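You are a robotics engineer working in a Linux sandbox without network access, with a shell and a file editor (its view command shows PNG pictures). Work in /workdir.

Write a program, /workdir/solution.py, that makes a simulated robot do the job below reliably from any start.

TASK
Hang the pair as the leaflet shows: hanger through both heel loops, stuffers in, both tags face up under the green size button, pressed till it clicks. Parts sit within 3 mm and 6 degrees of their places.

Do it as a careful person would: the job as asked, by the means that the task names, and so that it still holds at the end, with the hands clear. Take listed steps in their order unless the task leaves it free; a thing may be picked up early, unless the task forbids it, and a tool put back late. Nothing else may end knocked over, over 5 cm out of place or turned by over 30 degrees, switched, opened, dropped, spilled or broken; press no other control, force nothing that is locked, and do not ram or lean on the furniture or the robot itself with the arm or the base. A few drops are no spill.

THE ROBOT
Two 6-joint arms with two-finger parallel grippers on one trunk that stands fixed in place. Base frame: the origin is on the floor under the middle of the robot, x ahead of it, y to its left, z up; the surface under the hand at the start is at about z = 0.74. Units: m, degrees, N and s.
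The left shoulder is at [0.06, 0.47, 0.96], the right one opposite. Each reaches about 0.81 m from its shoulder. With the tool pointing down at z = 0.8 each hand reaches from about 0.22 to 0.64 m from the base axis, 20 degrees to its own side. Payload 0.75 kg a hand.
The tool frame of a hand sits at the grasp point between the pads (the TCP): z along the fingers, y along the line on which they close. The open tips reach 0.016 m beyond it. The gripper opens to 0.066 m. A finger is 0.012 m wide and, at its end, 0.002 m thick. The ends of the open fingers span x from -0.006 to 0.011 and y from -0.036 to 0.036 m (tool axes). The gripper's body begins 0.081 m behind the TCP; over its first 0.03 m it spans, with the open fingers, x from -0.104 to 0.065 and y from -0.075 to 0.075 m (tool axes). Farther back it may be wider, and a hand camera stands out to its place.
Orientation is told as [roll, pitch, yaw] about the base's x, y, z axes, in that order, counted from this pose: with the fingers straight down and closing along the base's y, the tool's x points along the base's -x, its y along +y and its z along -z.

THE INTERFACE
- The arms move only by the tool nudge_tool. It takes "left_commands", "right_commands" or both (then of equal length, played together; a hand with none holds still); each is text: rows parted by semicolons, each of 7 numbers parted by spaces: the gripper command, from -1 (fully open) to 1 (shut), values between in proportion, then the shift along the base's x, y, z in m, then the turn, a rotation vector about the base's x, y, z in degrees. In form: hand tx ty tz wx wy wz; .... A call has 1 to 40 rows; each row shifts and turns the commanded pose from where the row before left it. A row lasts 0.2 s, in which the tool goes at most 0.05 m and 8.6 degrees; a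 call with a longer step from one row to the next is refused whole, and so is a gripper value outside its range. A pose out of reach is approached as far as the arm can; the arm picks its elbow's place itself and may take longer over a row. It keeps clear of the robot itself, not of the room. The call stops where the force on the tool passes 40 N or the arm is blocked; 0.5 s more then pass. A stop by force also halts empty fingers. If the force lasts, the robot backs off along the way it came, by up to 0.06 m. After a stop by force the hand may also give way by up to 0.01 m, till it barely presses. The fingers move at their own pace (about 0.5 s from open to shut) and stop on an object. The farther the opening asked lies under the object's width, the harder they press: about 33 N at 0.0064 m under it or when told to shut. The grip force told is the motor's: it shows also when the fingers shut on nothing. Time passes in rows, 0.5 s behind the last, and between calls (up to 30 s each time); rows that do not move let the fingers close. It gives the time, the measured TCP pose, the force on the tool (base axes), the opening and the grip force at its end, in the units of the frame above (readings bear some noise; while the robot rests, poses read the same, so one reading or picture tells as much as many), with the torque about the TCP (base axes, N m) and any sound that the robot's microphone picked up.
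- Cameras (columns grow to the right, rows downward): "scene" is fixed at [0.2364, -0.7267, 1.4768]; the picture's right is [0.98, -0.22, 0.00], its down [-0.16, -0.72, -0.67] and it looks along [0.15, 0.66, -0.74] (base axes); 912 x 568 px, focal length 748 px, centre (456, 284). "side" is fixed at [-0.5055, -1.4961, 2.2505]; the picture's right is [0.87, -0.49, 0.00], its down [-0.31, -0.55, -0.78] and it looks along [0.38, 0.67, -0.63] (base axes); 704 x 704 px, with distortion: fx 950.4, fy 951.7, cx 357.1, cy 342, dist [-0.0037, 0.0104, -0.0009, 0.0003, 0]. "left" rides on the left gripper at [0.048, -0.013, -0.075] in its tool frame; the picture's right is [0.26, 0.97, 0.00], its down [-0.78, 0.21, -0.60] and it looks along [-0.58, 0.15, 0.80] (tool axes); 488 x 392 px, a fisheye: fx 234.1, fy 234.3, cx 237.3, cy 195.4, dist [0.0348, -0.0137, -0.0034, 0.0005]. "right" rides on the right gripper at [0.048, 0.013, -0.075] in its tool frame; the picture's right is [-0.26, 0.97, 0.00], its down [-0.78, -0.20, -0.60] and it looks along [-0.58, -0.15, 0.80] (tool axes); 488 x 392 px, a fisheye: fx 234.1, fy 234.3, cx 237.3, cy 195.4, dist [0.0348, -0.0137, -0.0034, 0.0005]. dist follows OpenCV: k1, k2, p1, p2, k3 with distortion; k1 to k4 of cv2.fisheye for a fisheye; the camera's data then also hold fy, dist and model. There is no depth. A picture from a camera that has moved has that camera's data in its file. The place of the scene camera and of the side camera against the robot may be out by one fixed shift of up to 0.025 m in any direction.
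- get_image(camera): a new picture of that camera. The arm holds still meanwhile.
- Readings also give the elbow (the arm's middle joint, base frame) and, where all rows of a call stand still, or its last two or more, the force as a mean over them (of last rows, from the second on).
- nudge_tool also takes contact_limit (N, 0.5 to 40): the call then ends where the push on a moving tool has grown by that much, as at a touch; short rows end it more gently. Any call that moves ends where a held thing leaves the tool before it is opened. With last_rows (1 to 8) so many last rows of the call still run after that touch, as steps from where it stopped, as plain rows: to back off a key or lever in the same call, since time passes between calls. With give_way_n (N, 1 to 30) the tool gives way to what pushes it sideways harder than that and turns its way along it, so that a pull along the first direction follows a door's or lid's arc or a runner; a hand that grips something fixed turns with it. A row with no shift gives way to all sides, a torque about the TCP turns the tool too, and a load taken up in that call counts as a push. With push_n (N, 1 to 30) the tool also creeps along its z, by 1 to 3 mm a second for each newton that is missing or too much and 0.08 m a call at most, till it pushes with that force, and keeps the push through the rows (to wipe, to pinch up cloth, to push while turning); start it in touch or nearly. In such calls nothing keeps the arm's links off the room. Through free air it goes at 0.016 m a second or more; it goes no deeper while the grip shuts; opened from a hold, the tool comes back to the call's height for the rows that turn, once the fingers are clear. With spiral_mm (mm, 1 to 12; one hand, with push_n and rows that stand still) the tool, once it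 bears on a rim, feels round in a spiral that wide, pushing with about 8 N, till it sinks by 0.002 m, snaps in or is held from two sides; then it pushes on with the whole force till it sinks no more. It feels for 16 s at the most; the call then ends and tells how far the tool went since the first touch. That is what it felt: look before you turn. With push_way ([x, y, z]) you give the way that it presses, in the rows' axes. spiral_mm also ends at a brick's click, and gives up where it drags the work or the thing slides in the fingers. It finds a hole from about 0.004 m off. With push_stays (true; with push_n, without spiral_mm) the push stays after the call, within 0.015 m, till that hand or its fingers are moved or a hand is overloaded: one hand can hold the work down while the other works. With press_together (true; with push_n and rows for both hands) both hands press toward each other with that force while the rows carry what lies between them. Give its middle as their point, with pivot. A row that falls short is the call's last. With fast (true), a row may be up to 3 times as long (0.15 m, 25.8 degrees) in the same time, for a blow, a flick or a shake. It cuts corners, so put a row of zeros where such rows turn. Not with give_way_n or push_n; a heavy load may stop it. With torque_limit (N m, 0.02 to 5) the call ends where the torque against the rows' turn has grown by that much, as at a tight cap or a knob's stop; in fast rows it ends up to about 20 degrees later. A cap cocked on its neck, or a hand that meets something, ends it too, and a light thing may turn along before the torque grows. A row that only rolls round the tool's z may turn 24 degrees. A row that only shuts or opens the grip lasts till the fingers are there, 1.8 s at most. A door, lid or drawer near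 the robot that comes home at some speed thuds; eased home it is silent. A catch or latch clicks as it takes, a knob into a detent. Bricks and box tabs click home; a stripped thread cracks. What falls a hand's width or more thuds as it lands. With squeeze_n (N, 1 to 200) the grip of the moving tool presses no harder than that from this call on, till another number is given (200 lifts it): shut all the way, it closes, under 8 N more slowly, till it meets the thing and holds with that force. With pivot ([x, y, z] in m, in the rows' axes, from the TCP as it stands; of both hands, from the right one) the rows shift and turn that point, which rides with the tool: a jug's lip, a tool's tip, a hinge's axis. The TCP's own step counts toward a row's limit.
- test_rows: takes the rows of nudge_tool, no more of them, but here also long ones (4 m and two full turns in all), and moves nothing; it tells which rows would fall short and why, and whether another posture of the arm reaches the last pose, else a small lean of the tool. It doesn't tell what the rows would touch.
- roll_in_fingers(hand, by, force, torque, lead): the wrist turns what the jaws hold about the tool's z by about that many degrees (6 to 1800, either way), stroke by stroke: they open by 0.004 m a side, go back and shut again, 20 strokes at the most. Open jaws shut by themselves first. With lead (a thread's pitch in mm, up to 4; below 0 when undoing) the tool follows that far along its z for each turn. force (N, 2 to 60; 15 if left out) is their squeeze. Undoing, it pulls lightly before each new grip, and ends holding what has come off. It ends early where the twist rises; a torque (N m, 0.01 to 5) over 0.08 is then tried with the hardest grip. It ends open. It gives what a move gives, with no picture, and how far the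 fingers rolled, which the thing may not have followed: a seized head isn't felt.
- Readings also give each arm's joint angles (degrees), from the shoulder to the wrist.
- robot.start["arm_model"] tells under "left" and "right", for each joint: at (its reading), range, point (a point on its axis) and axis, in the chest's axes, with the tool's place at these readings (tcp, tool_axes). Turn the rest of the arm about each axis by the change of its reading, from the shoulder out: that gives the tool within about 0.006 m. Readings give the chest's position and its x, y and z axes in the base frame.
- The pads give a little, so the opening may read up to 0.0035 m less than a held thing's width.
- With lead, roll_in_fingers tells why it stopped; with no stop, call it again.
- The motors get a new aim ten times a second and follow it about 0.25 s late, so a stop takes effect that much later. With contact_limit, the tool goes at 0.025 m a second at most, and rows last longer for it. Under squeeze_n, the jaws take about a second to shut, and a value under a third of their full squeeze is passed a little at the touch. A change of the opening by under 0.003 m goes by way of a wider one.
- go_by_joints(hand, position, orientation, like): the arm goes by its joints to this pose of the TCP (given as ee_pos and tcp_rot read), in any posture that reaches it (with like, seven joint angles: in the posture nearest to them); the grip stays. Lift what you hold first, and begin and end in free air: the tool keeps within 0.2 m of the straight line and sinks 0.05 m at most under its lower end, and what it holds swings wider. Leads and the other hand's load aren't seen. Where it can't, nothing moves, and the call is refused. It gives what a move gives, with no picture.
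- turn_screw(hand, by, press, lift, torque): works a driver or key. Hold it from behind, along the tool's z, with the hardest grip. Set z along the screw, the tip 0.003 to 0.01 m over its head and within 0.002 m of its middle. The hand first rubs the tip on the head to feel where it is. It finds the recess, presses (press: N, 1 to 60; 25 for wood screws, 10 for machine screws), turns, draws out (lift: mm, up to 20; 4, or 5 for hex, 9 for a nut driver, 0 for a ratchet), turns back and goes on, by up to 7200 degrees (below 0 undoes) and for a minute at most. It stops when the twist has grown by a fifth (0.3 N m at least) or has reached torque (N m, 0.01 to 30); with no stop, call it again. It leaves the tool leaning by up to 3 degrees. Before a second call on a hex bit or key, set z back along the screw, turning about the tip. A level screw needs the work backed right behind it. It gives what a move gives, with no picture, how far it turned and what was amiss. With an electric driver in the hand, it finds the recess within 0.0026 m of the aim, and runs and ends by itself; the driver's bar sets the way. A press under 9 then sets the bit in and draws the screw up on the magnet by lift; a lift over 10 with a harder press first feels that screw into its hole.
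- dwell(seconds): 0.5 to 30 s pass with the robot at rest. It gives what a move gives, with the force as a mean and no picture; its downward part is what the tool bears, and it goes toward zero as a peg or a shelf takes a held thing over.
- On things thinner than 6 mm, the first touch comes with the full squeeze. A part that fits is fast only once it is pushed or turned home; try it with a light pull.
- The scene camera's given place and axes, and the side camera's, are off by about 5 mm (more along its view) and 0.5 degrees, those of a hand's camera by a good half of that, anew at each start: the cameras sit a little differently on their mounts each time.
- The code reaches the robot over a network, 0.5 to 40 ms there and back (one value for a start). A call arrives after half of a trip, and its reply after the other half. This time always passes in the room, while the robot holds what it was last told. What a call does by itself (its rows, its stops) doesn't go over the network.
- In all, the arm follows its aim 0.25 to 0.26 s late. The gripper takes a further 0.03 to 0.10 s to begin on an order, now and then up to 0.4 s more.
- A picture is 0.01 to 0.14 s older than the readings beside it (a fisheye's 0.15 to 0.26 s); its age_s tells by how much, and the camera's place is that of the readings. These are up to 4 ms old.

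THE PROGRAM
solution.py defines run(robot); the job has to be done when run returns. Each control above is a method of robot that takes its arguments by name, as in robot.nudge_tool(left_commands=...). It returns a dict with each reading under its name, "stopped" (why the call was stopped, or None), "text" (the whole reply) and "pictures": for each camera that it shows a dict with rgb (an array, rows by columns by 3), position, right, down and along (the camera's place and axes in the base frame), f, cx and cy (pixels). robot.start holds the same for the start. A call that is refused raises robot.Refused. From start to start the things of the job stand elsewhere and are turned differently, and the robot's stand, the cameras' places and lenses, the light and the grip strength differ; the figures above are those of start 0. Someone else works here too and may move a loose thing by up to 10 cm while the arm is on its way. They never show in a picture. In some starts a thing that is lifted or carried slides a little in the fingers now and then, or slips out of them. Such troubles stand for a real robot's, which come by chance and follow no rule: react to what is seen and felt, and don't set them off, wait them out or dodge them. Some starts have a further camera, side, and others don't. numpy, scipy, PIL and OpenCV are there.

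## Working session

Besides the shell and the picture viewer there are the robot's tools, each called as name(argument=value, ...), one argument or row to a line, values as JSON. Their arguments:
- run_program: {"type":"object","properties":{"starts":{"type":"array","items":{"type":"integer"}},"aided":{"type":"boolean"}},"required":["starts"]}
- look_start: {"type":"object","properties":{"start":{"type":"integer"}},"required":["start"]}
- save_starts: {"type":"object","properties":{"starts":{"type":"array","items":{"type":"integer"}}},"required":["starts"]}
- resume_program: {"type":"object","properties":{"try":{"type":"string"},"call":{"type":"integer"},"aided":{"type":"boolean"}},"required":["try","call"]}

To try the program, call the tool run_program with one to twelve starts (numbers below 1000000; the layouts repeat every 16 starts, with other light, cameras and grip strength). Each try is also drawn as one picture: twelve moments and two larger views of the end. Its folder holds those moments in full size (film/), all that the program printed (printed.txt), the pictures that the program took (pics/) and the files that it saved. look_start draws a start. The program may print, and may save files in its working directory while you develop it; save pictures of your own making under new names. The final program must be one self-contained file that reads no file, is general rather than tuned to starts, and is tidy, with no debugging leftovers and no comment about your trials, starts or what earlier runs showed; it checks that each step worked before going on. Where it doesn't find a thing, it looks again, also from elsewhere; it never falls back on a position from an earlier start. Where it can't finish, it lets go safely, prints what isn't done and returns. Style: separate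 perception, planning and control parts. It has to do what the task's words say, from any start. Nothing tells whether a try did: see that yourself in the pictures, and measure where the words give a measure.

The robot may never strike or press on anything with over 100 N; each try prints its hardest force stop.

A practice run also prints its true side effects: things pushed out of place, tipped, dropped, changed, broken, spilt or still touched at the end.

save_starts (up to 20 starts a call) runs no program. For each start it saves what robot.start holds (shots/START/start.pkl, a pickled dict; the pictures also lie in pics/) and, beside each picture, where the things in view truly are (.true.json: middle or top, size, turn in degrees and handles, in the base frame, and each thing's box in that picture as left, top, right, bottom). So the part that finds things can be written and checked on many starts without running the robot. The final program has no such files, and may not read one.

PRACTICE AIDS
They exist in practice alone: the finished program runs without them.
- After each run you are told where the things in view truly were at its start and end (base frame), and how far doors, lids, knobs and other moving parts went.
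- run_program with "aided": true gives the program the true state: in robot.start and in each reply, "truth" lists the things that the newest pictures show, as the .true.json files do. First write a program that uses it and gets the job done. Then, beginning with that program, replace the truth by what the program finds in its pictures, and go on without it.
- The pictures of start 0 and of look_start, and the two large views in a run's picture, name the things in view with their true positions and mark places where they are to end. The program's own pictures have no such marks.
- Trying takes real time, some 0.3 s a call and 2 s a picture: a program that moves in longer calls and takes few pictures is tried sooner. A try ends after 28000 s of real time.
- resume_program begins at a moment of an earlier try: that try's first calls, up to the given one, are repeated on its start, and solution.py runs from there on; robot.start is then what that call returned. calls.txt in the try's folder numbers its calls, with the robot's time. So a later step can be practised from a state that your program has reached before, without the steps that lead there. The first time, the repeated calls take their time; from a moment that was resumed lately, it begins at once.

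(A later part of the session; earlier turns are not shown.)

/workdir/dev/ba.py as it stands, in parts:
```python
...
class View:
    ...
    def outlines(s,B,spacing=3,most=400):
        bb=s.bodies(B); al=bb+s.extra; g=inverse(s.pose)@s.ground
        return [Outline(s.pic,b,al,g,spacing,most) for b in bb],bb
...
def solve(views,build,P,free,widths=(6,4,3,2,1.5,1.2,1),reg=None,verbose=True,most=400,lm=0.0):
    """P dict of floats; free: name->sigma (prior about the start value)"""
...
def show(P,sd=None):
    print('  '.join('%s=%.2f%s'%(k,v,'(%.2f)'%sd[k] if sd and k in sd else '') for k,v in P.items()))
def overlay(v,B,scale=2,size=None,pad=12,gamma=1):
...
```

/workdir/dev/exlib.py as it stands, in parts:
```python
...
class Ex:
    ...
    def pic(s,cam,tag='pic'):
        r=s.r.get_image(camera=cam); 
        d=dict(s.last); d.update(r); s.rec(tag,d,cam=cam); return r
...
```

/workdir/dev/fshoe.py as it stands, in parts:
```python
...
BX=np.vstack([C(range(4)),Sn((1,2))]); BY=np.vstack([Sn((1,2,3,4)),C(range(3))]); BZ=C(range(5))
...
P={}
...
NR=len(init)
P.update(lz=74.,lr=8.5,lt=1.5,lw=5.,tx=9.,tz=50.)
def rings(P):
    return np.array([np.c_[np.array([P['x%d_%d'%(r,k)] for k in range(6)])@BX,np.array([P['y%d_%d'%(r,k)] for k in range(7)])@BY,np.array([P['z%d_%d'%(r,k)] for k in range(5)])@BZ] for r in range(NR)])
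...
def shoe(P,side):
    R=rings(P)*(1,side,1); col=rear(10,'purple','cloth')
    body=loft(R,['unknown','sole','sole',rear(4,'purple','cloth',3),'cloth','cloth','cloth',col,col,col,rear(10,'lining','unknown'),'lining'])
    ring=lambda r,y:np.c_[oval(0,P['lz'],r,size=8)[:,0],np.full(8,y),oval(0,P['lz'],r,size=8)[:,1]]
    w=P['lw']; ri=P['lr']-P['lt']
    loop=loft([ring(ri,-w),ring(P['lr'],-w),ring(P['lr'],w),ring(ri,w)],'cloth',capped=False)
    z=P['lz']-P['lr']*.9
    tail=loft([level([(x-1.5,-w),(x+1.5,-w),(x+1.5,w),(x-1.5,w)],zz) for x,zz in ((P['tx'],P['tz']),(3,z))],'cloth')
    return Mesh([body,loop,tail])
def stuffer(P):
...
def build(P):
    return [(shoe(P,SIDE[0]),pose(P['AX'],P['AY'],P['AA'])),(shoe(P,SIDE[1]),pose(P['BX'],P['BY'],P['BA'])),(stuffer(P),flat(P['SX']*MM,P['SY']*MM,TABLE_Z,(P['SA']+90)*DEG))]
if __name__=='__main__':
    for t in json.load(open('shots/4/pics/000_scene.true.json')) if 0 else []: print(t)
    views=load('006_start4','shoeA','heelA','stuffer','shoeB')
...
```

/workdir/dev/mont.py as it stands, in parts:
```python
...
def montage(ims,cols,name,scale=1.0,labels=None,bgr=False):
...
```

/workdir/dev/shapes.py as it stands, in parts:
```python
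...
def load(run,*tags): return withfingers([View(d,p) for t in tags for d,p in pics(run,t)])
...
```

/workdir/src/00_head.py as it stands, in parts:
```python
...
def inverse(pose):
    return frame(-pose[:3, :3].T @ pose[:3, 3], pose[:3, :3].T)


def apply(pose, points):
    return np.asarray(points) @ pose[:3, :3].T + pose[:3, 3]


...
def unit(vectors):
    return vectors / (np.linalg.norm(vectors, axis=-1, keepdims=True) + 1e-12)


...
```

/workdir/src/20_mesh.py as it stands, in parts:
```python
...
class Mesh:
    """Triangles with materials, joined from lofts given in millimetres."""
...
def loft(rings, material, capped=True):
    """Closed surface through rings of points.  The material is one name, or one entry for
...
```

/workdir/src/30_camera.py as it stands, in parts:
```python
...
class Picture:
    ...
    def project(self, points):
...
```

View /workdir/v/m.png

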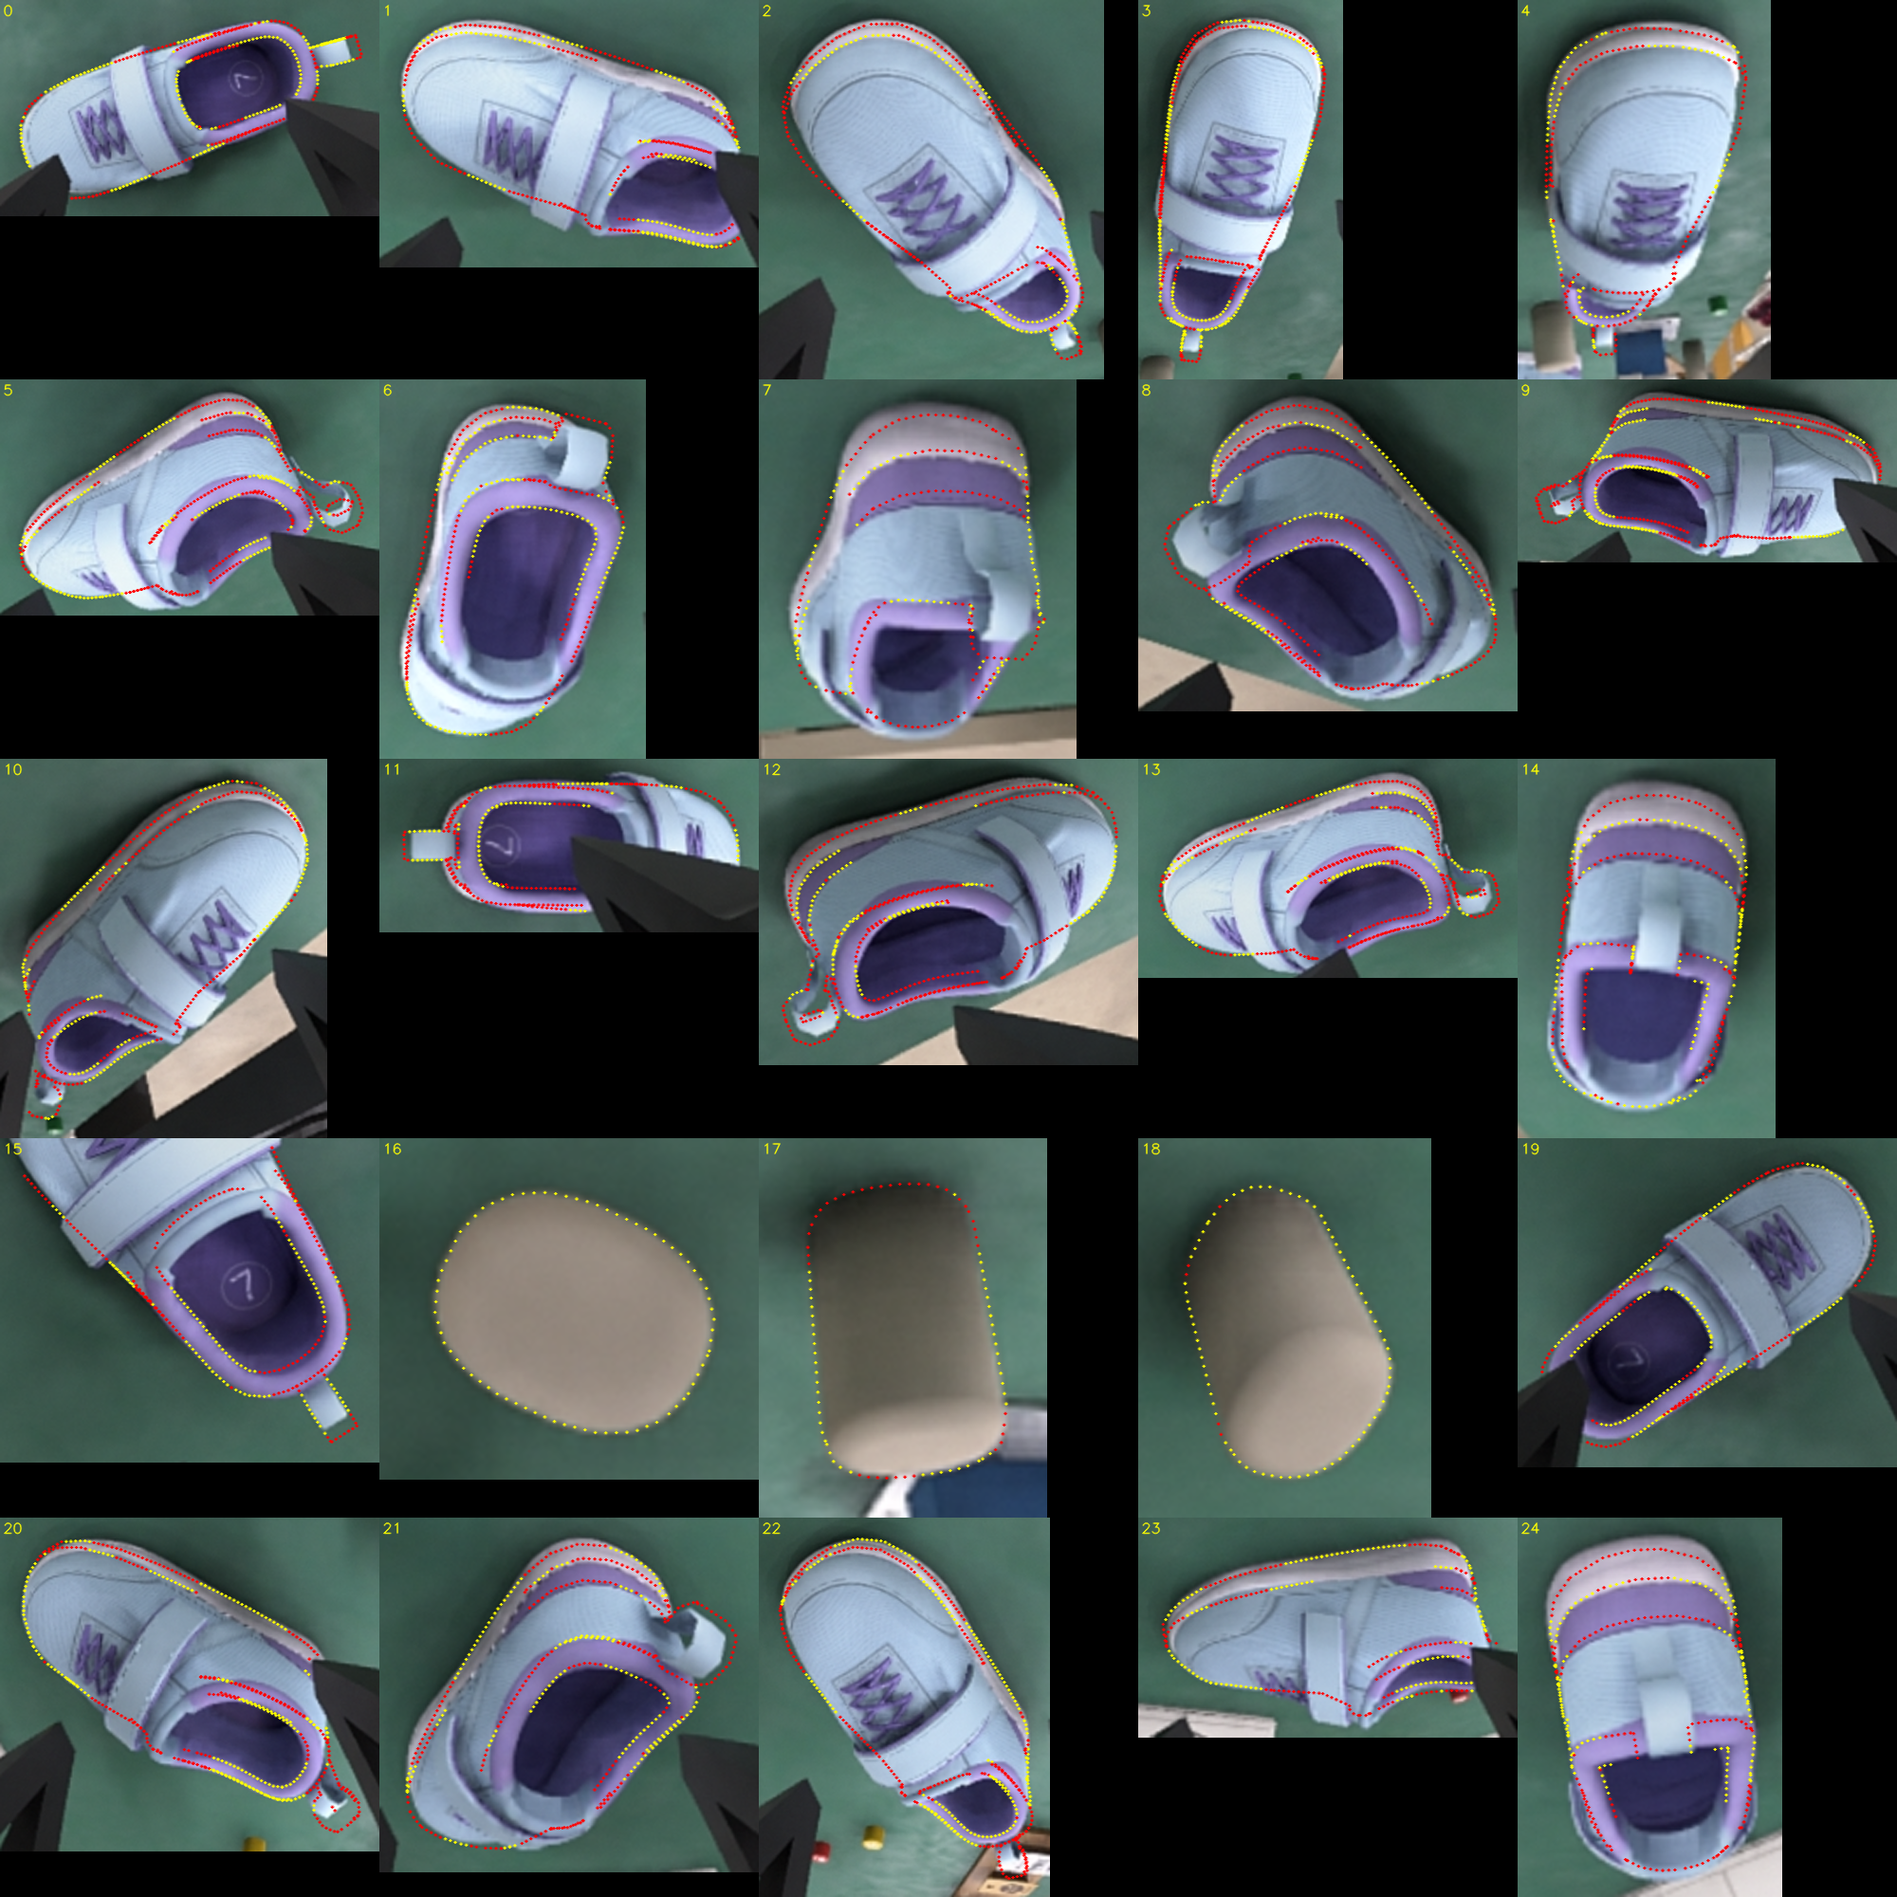

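```bash
cd /workdir && python - <<'E'
import json
t=json.load(open('shots/4/pics/000_scene.true.json'))
print(type(t)); 
for x in (t if isinstance(t,list) else t.get('things',t)): 
    if 'strap' in str(x): print(x)
s=open('dev/fshoe.py').read()
s=s.replace("P.update(lz=74.,lr=8.5,lt=1.5,lw=5.,tx=9.,tz=50.)","""P.update(lz=74.,lr=7.5,lt=1.2,lw=4.6,tx=9.,tz=50.,sw=9.,stl=.35,lx=0.,ly=0.)
for k,(y,z) in enumerate(((-31,34),(-28,48),(-17,59),(0,63),(17,59),(28,48),(31,34))): P.update({'sx%d'%k:98.,'sy%d'%k:float(y),'sz_%d'%k:float(z)})""")
s=s.replace("    return Mesh([body,loop,tail])","""    c=np.array([(P['sx%d'%k],side*P['sy%d'%k],P['sz_%d'%k]) for k in range(7)]); out=unit((c-(0,0,30))*(0,1,1))
    a=(np.array([1,0,0])-P['stl']*out*np.maximum(out[:,2:],0.3))*P['sw']
    strap=loft(np.stack([c-a,c+a,c+a-5*out,c-a-5*out],1),'cloth')
    return Mesh([body,loop,tail,strap])""")
s=s[:s.index("if __name__")]+'''def reg(P):
    R=rings(P); z=R[0,:,2]
    return np.r_[(R[1,:,0].max()+P['lr']*.96-181)*3,(R[1,:,1].max()-R[1,:,1].min()-72)*2,(P['lz']+P['lr']*.96-83)*3,z[9:20]*1.,(R[0,:,:2]-R[1,:,:2]).ravel()*.05,(R[2,:,:2]-R[1,:,:2]).ravel()*.05,(R[3,:,:2]-R[2,:,:2]).ravel()*.03,(R[7]-(R[6]+R[8])/2).ravel()*.1,(R[8]-(R[7]+R[9])/2).ravel()*.1]
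if __name__=='__main__':
    views=load('006_start4','shoeA','heelA','stuffer','shoeB')
    P0,poses=pickle.load(open('v/shoe0.pkl','rb'))
    for v,p in zip(views,poses): v.pose=p
    F={k:3. for k in P if not k.startswith(('x10','y10','z10','J'))}; F.update({k:.3 for k in 'AX AY AA BX BY BA SX SY SA sa sb sp stl'.split()}); F.update(lt=.3,lr=1)
    for k in ('lx','ly'): del F[k]
    for k in F:
        if k[0]=='x' and k[-1] in '45' or k[0]=='y' and k[-1] in '456': F[k]=2. if int(k[1])<5 else .7
    for rep in range(2): sd=solve(views,build,P,F,(5,4,3,3,2.5) if rep==0 else (3,2,2,1.5,1.2,1),reg=reg,most=400,lm=0.5)
    show({k:v for k,v in P.items() if k[0] not in 'xyz'},sd)
    B=build(P)
    montage([overlay(v,B[:1],size=380) for v in views[:16]]+[overlay(v,B[2:],size=380) for v in views[16:19]]+[overlay(v,B[1:2],size=380) for v in views[19:]],5,'v/m.png')
    pickle.dump((P,[v.pose for v in views]),open('v/shoe1.pkl','wb'))
'''
open('dev/fshoe.py','w').write(s)
E
time python dev/fshoe.py
```

```text
<class 'dict'>
{'name': 'shoe strap', 'centre': [0.506, -0.077, 0.802], 'handles': [[0.487, -0.104, 0.784]], 'moves': 'turns', 'axis': [-0.87, 0.49, 0.0], 'pivot': [0.517, -0.048, 0.78], 'now': -0.0, 'shut_open': [0.0, 110.0], 'box': [485, 213, 506, 249]}
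w 5 n 8080 weight 0.52 rms 2.27
w 4 n 7897 weight 0.56 rms 1.29
w 3 n 7958 weight 0.57 rms 0.89
w 3 n 7979 weight 0.58 rms 0.78
w 2.5 n 8052 weight 0.57 rms 0.70
w 3 n 8143 weight 0.58 rms 0.72
w 2 n 8188 weight 0.57 rms 0.63
w 2 n 8214 weight 0.57 rms 0.60
w 1.5 n 8296 weight 0.55 rms 0.54
w 1.2 n 8337 weight 0.54 rms 0.49
w 1 n 8425 weight 0.52 rms 0.44
lz=74.89(0.23)  lr=7.76(0.08)  lt=0.12(0.11)  lw=4.88(0.07)  tx=5.46(0.30)  tz=46.28(0.86)  sw=14.44(0.28)  stl=0.50(0.01)  lx=0.00  ly=0.00  sx0=97.07(1.05)  sy0=-28.96(0.61)  sz_0=34.66(1.18)  sx1=98.36(0.64)  sy1=-30.27(0.35)  sz_1=56.05(0.59)  sx2=99.61(0.50)  sy2=-18.12(0.47)  sz_2=69.81(0.45)  sx3=98.36(0.87)  sy3=0.38(1.27)  sz_3=67.57(1.05)  sx4=98.64(0.56)  sy4=20.67(0.51)  sz_4=68.72(0.47)  sx5=98.16(0.57)  sy5=31.53(0.35)  sz_5=54.71(0.66)  sx6=96.82(0.78)  sy6=33.68(0.37)  sz_6=35.76(0.90)  sa=19.82(0.16)  sb=15.44(0.18)  sp=2.37(0.07)  sd0=3.82(0.69)  sz0=4.92(0.66)  sdm=-0.06(0.21)  sz1=56.87(0.91)  sd1=1.47(0.46)  sz2=61.69(0.63)  sd2=4.78(0.74)  AX=340.02(0.27)  AY=-563.99(0.28)  AA=164.81(0.13)  BX=497.89(0.27)  BY=-72.09(0.28)  BA=-119.37(0.19)  SX=420.13(0.22)  SY=-300.83(0.27)  SA=109.02(0.28)  JX=360.00  JY=-160.00  JA=0.00
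real	0m33.130s
user	0m31.261s
sys	0m1.556s
```

View /workdir/v/m.png

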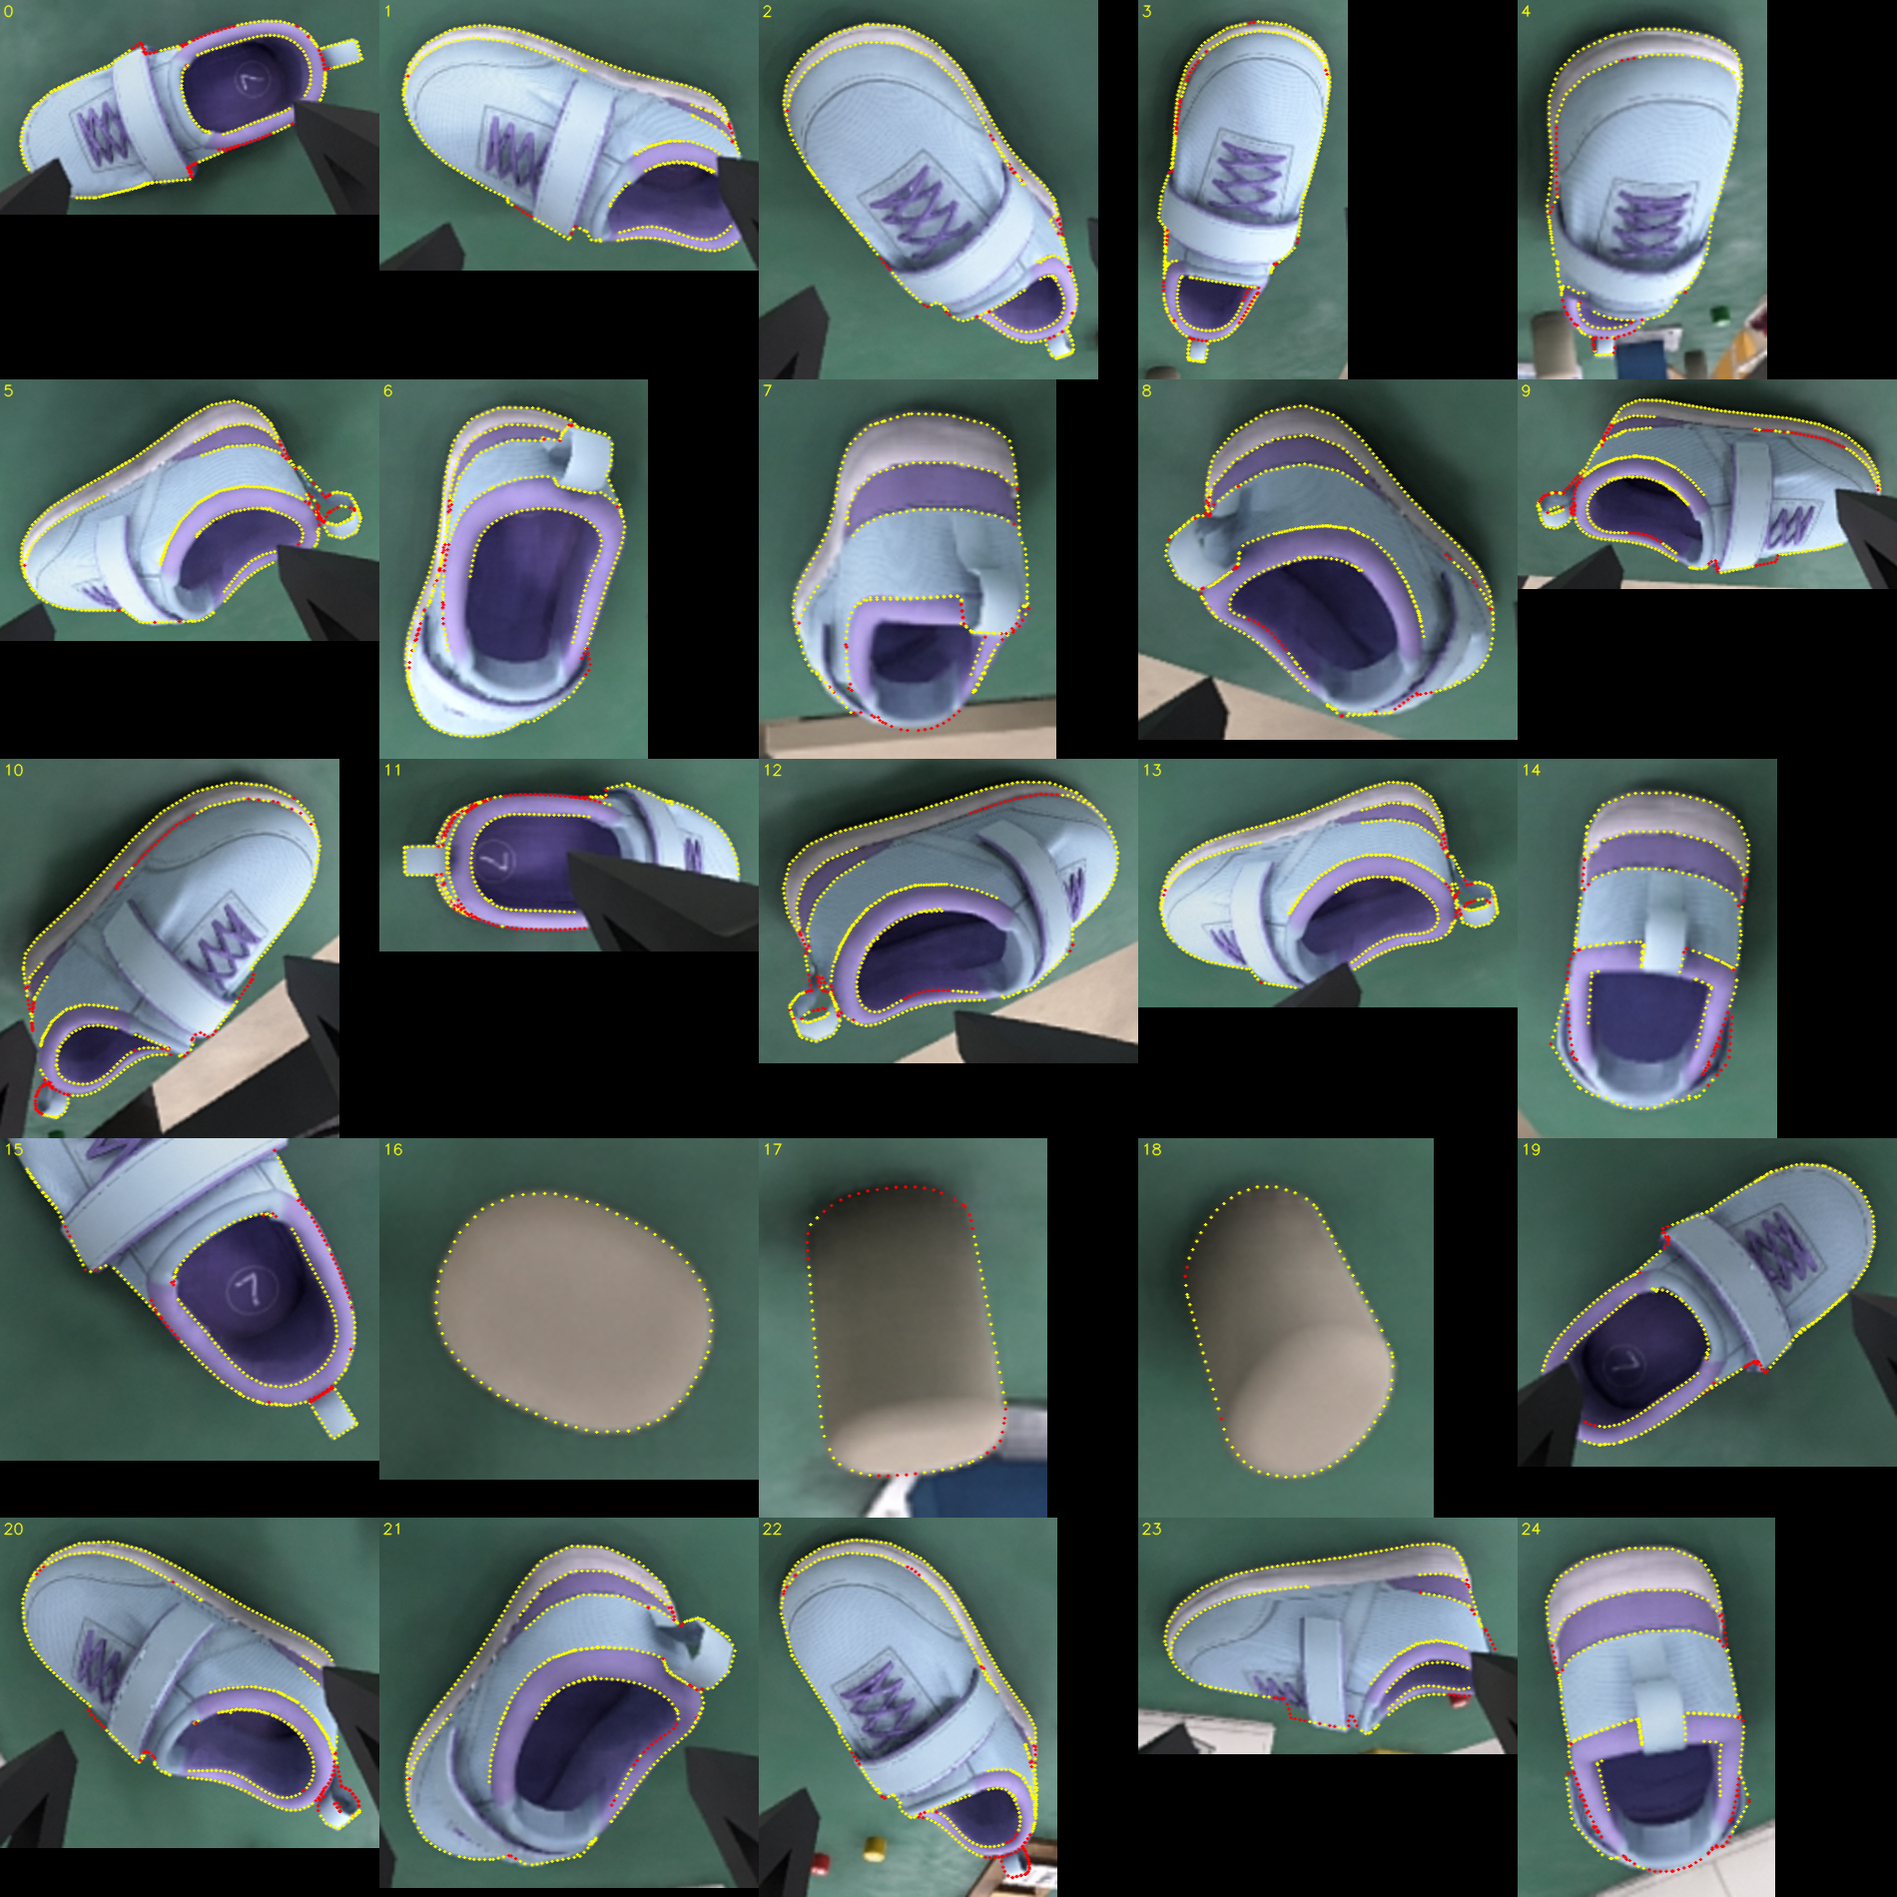

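```bash
cd /workdir && cat > dev/fshoe2.py <<'E'
from fshoe import *
import fshoe
np.set_printoptions(suppress=True,linewidth=200,precision=1)
views=load('006_start4','shoeA','heelA','stuffer','shoeB')
P,poses=pickle.load(open('v/shoe1.pkl','rb'))
for v,p in zip(views,poses): v.pose=p
P.update(sw=9.,lt=1.,stl=.35)
for k in range(7): P['sx%d'%k]-=3
def build(P):
    B=fshoe.build(P); return B
F={k:2. for k in P if not k.startswith(('x10','y10','z10','J'))}; F.update({k:.3 for k in 'AX AY AA BX BY BA SX SY SA sa sb sp stl'.split()}); F.update(lr=1)
for k in ('lx','ly','sw','lt'): del F[k]
for k in F:
    if k[0]=='x' and k[-1] in '45' or k[0]=='y' and k[-1] in '456': F[k]=1.
sd=solve(views,build,P,F,(3,2.5,2,2,1.5,1.2,1,1,1),reg=reg,most=500,lm=0.5)
show({k:v for k,v in P.items() if k[0] not in 'xyz'},sd)
R=rings(P)
for r in range(NR): print(r,'toe',R[r,0],'heel',R[r,14],'y',R[r,:,1].min().round(1),R[r,:,1].max().round(1),'side',R[r,7],R[r,21])
pickle.dump((P,[v.pose for v in views]),open('v/shoe2.pkl','wb'))
B=build(P); ims=[]
for k,b in [(0,0),(5,0),(6,0),(8,0),(9,0),(11,0),(12,0),(13,0),(15,0),(20,1),(21,1),(24,1)]:
    v=views[k]; c=v.pic.project(apply(inverse(v.pose)@B[b][1],[[0.003,0,.07]]))[0].astype(int); O,bb=v.outlines(B,1.5,3000)
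    im=cv2.resize(v.pic.rgb[c[1]-25:c[1]+25,c[0]-25:c[0]+25],None,fx=8,fy=8,interpolation=cv2.INTER_CUBIC)
    for p in (O[b].pixels-c+25.5)*8-.5: cv2.circle(im,(int(p[0]),int(p[1])),1,(255,255,0),-1)
    ims.append(im)
montage(ims,4,'v/m.png')
E
time python dev/fshoe2.py
```

```text
w 3 n 8332 weight 0.58 rms 0.74
w 2.5 n 8405 weight 0.58 rms 0.65
w 2 n 8328 weight 0.57 rms 0.58
w 2 n 8331 weight 0.57 rms 0.57
w 1.5 n 8328 weight 0.56 rms 0.52
w 1.2 n 8356 weight 0.54 rms 0.47
w 1 n 8387 weight 0.52 rms 0.44
w 1 n 8495 weight 0.53 rms 0.43
w 1 n 8635 weight 0.52 rms 0.43
lz=74.85(0.23)  lr=7.82(0.08)  lt=1.00  lw=4.81(0.07)  tx=5.73(0.29)  tz=45.29(0.80)  sw=9.00  stl=0.41(0.02)  lx=0.00  ly=0.00  sx0=93.31(0.98)  sy0=-30.24(0.58)  sz_0=34.72(1.02)  sx1=93.95(0.69)  sy1=-30.70(0.34)  sz_1=59.63(0.60)  sx2=94.71(0.53)  sy2=-18.69(0.52)  sz_2=72.31(0.47)  sx3=98.09(0.70)  sy3=0.67(1.07)  sz_3=73.21(0.70)  sx4=95.40(0.73)  sy4=20.86(0.52)  sz_4=70.80(0.53)  sx5=92.88(0.56)  sy5=32.36(0.31)  sz_5=58.18(0.66)  sx6=92.39(0.77)  sy6=34.93(0.33)  sz_6=36.46(0.77)  sa=19.75(0.16)  sb=15.41(0.18)  sp=2.38(0.07)  sd0=3.73(0.65)  sz0=4.67(0.63)  sdm=-0.09(0.20)  sz1=57.04(0.86)  sd1=1.30(0.47)  sz2=61.51(0.63)  sd2=4.50(0.67)  AX=340.01(0.27)  AY=-563.97(0.28)  AA=164.77(0.12)  BX=497.85(0.27)  BY=-72.16(0.28)  BA=-119.42(0.19)  SX=420.20(0.22)  SY=-300.73(0.27)  SA=109.04(0.28)  JX=360.00  JY=-160.00  JA=0.00
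0 toe [169.4  -0.4   7.6] heel [ 8.5 -1.3  0.1] y -35.6 33.3 side [87.5 25.9  1.6] [ 88.3 -28.7   1.6]
1 toe [173.5  -1.5  13.1] heel [ 3.2 -0.8  5.7] y -36.0 37.4 side [84.  32.8  3.8] [ 86.2 -29.9   3.8]
2 toe [170.9  -1.4  21.4] heel [ 5.3 -0.1 24.1] y -34.0 35.4 side [88.5 30.7 16.1] [ 89.6 -28.1  16.1]
3 toe [165.8  -1.7  29.4] heel [ 5.9 -1.1 41.3] y -32.8 34.5 side [84.8 31.7 23.4] [ 87.1 -28.6  23.4]
4 toe [136.    0.   45.5] heel [ 5.9 -0.3 42.8] y -31.0 32.3 side [68.4 29.8 42.2] [ 69.2 -28.   42.2]
5 toe [103.8   0.1  54.2] heel [ 7.2  0.1 60.3] y -28.7 28.9 side [58.8 23.  58.5] [ 58.8 -22.8  58.5]
6 toe [83.2  0.4 75.1] heel [ 9.9  0.3 69. ] y -27.3 27.3 side [46.7 27.3 57.5] [ 46.4 -27.3  57.5]
7 toe [79.5  0.4 83.1] heel [ 8.1 -0.3 68.5] y -27.3 27.5 side [44.9 27.5 57.5] [ 46.6 -27.3  57.5]
8 toe [77.4 -0.  85.2] heel [10.2  0.2 74.9] y -22.8 22.0 side [42.2 21.9 65.5] [ 41.9 -22.7  65.5]
9 toe [76.6 -0.5 78.7] heel [16.2 -0.6 71.8] y -19.1 18.9 side [43.8 18.9 61. ] [ 43.7 -19.1  61. ]
10 toe [78.  0. 20.] heel [18.  0. 20.] y -19.2 19.2 side [48.  19.2 20. ] [ 48.  -19.2  20. ]
real	0m27.249s
user	0m25.896s
sys	0m1.123s
```

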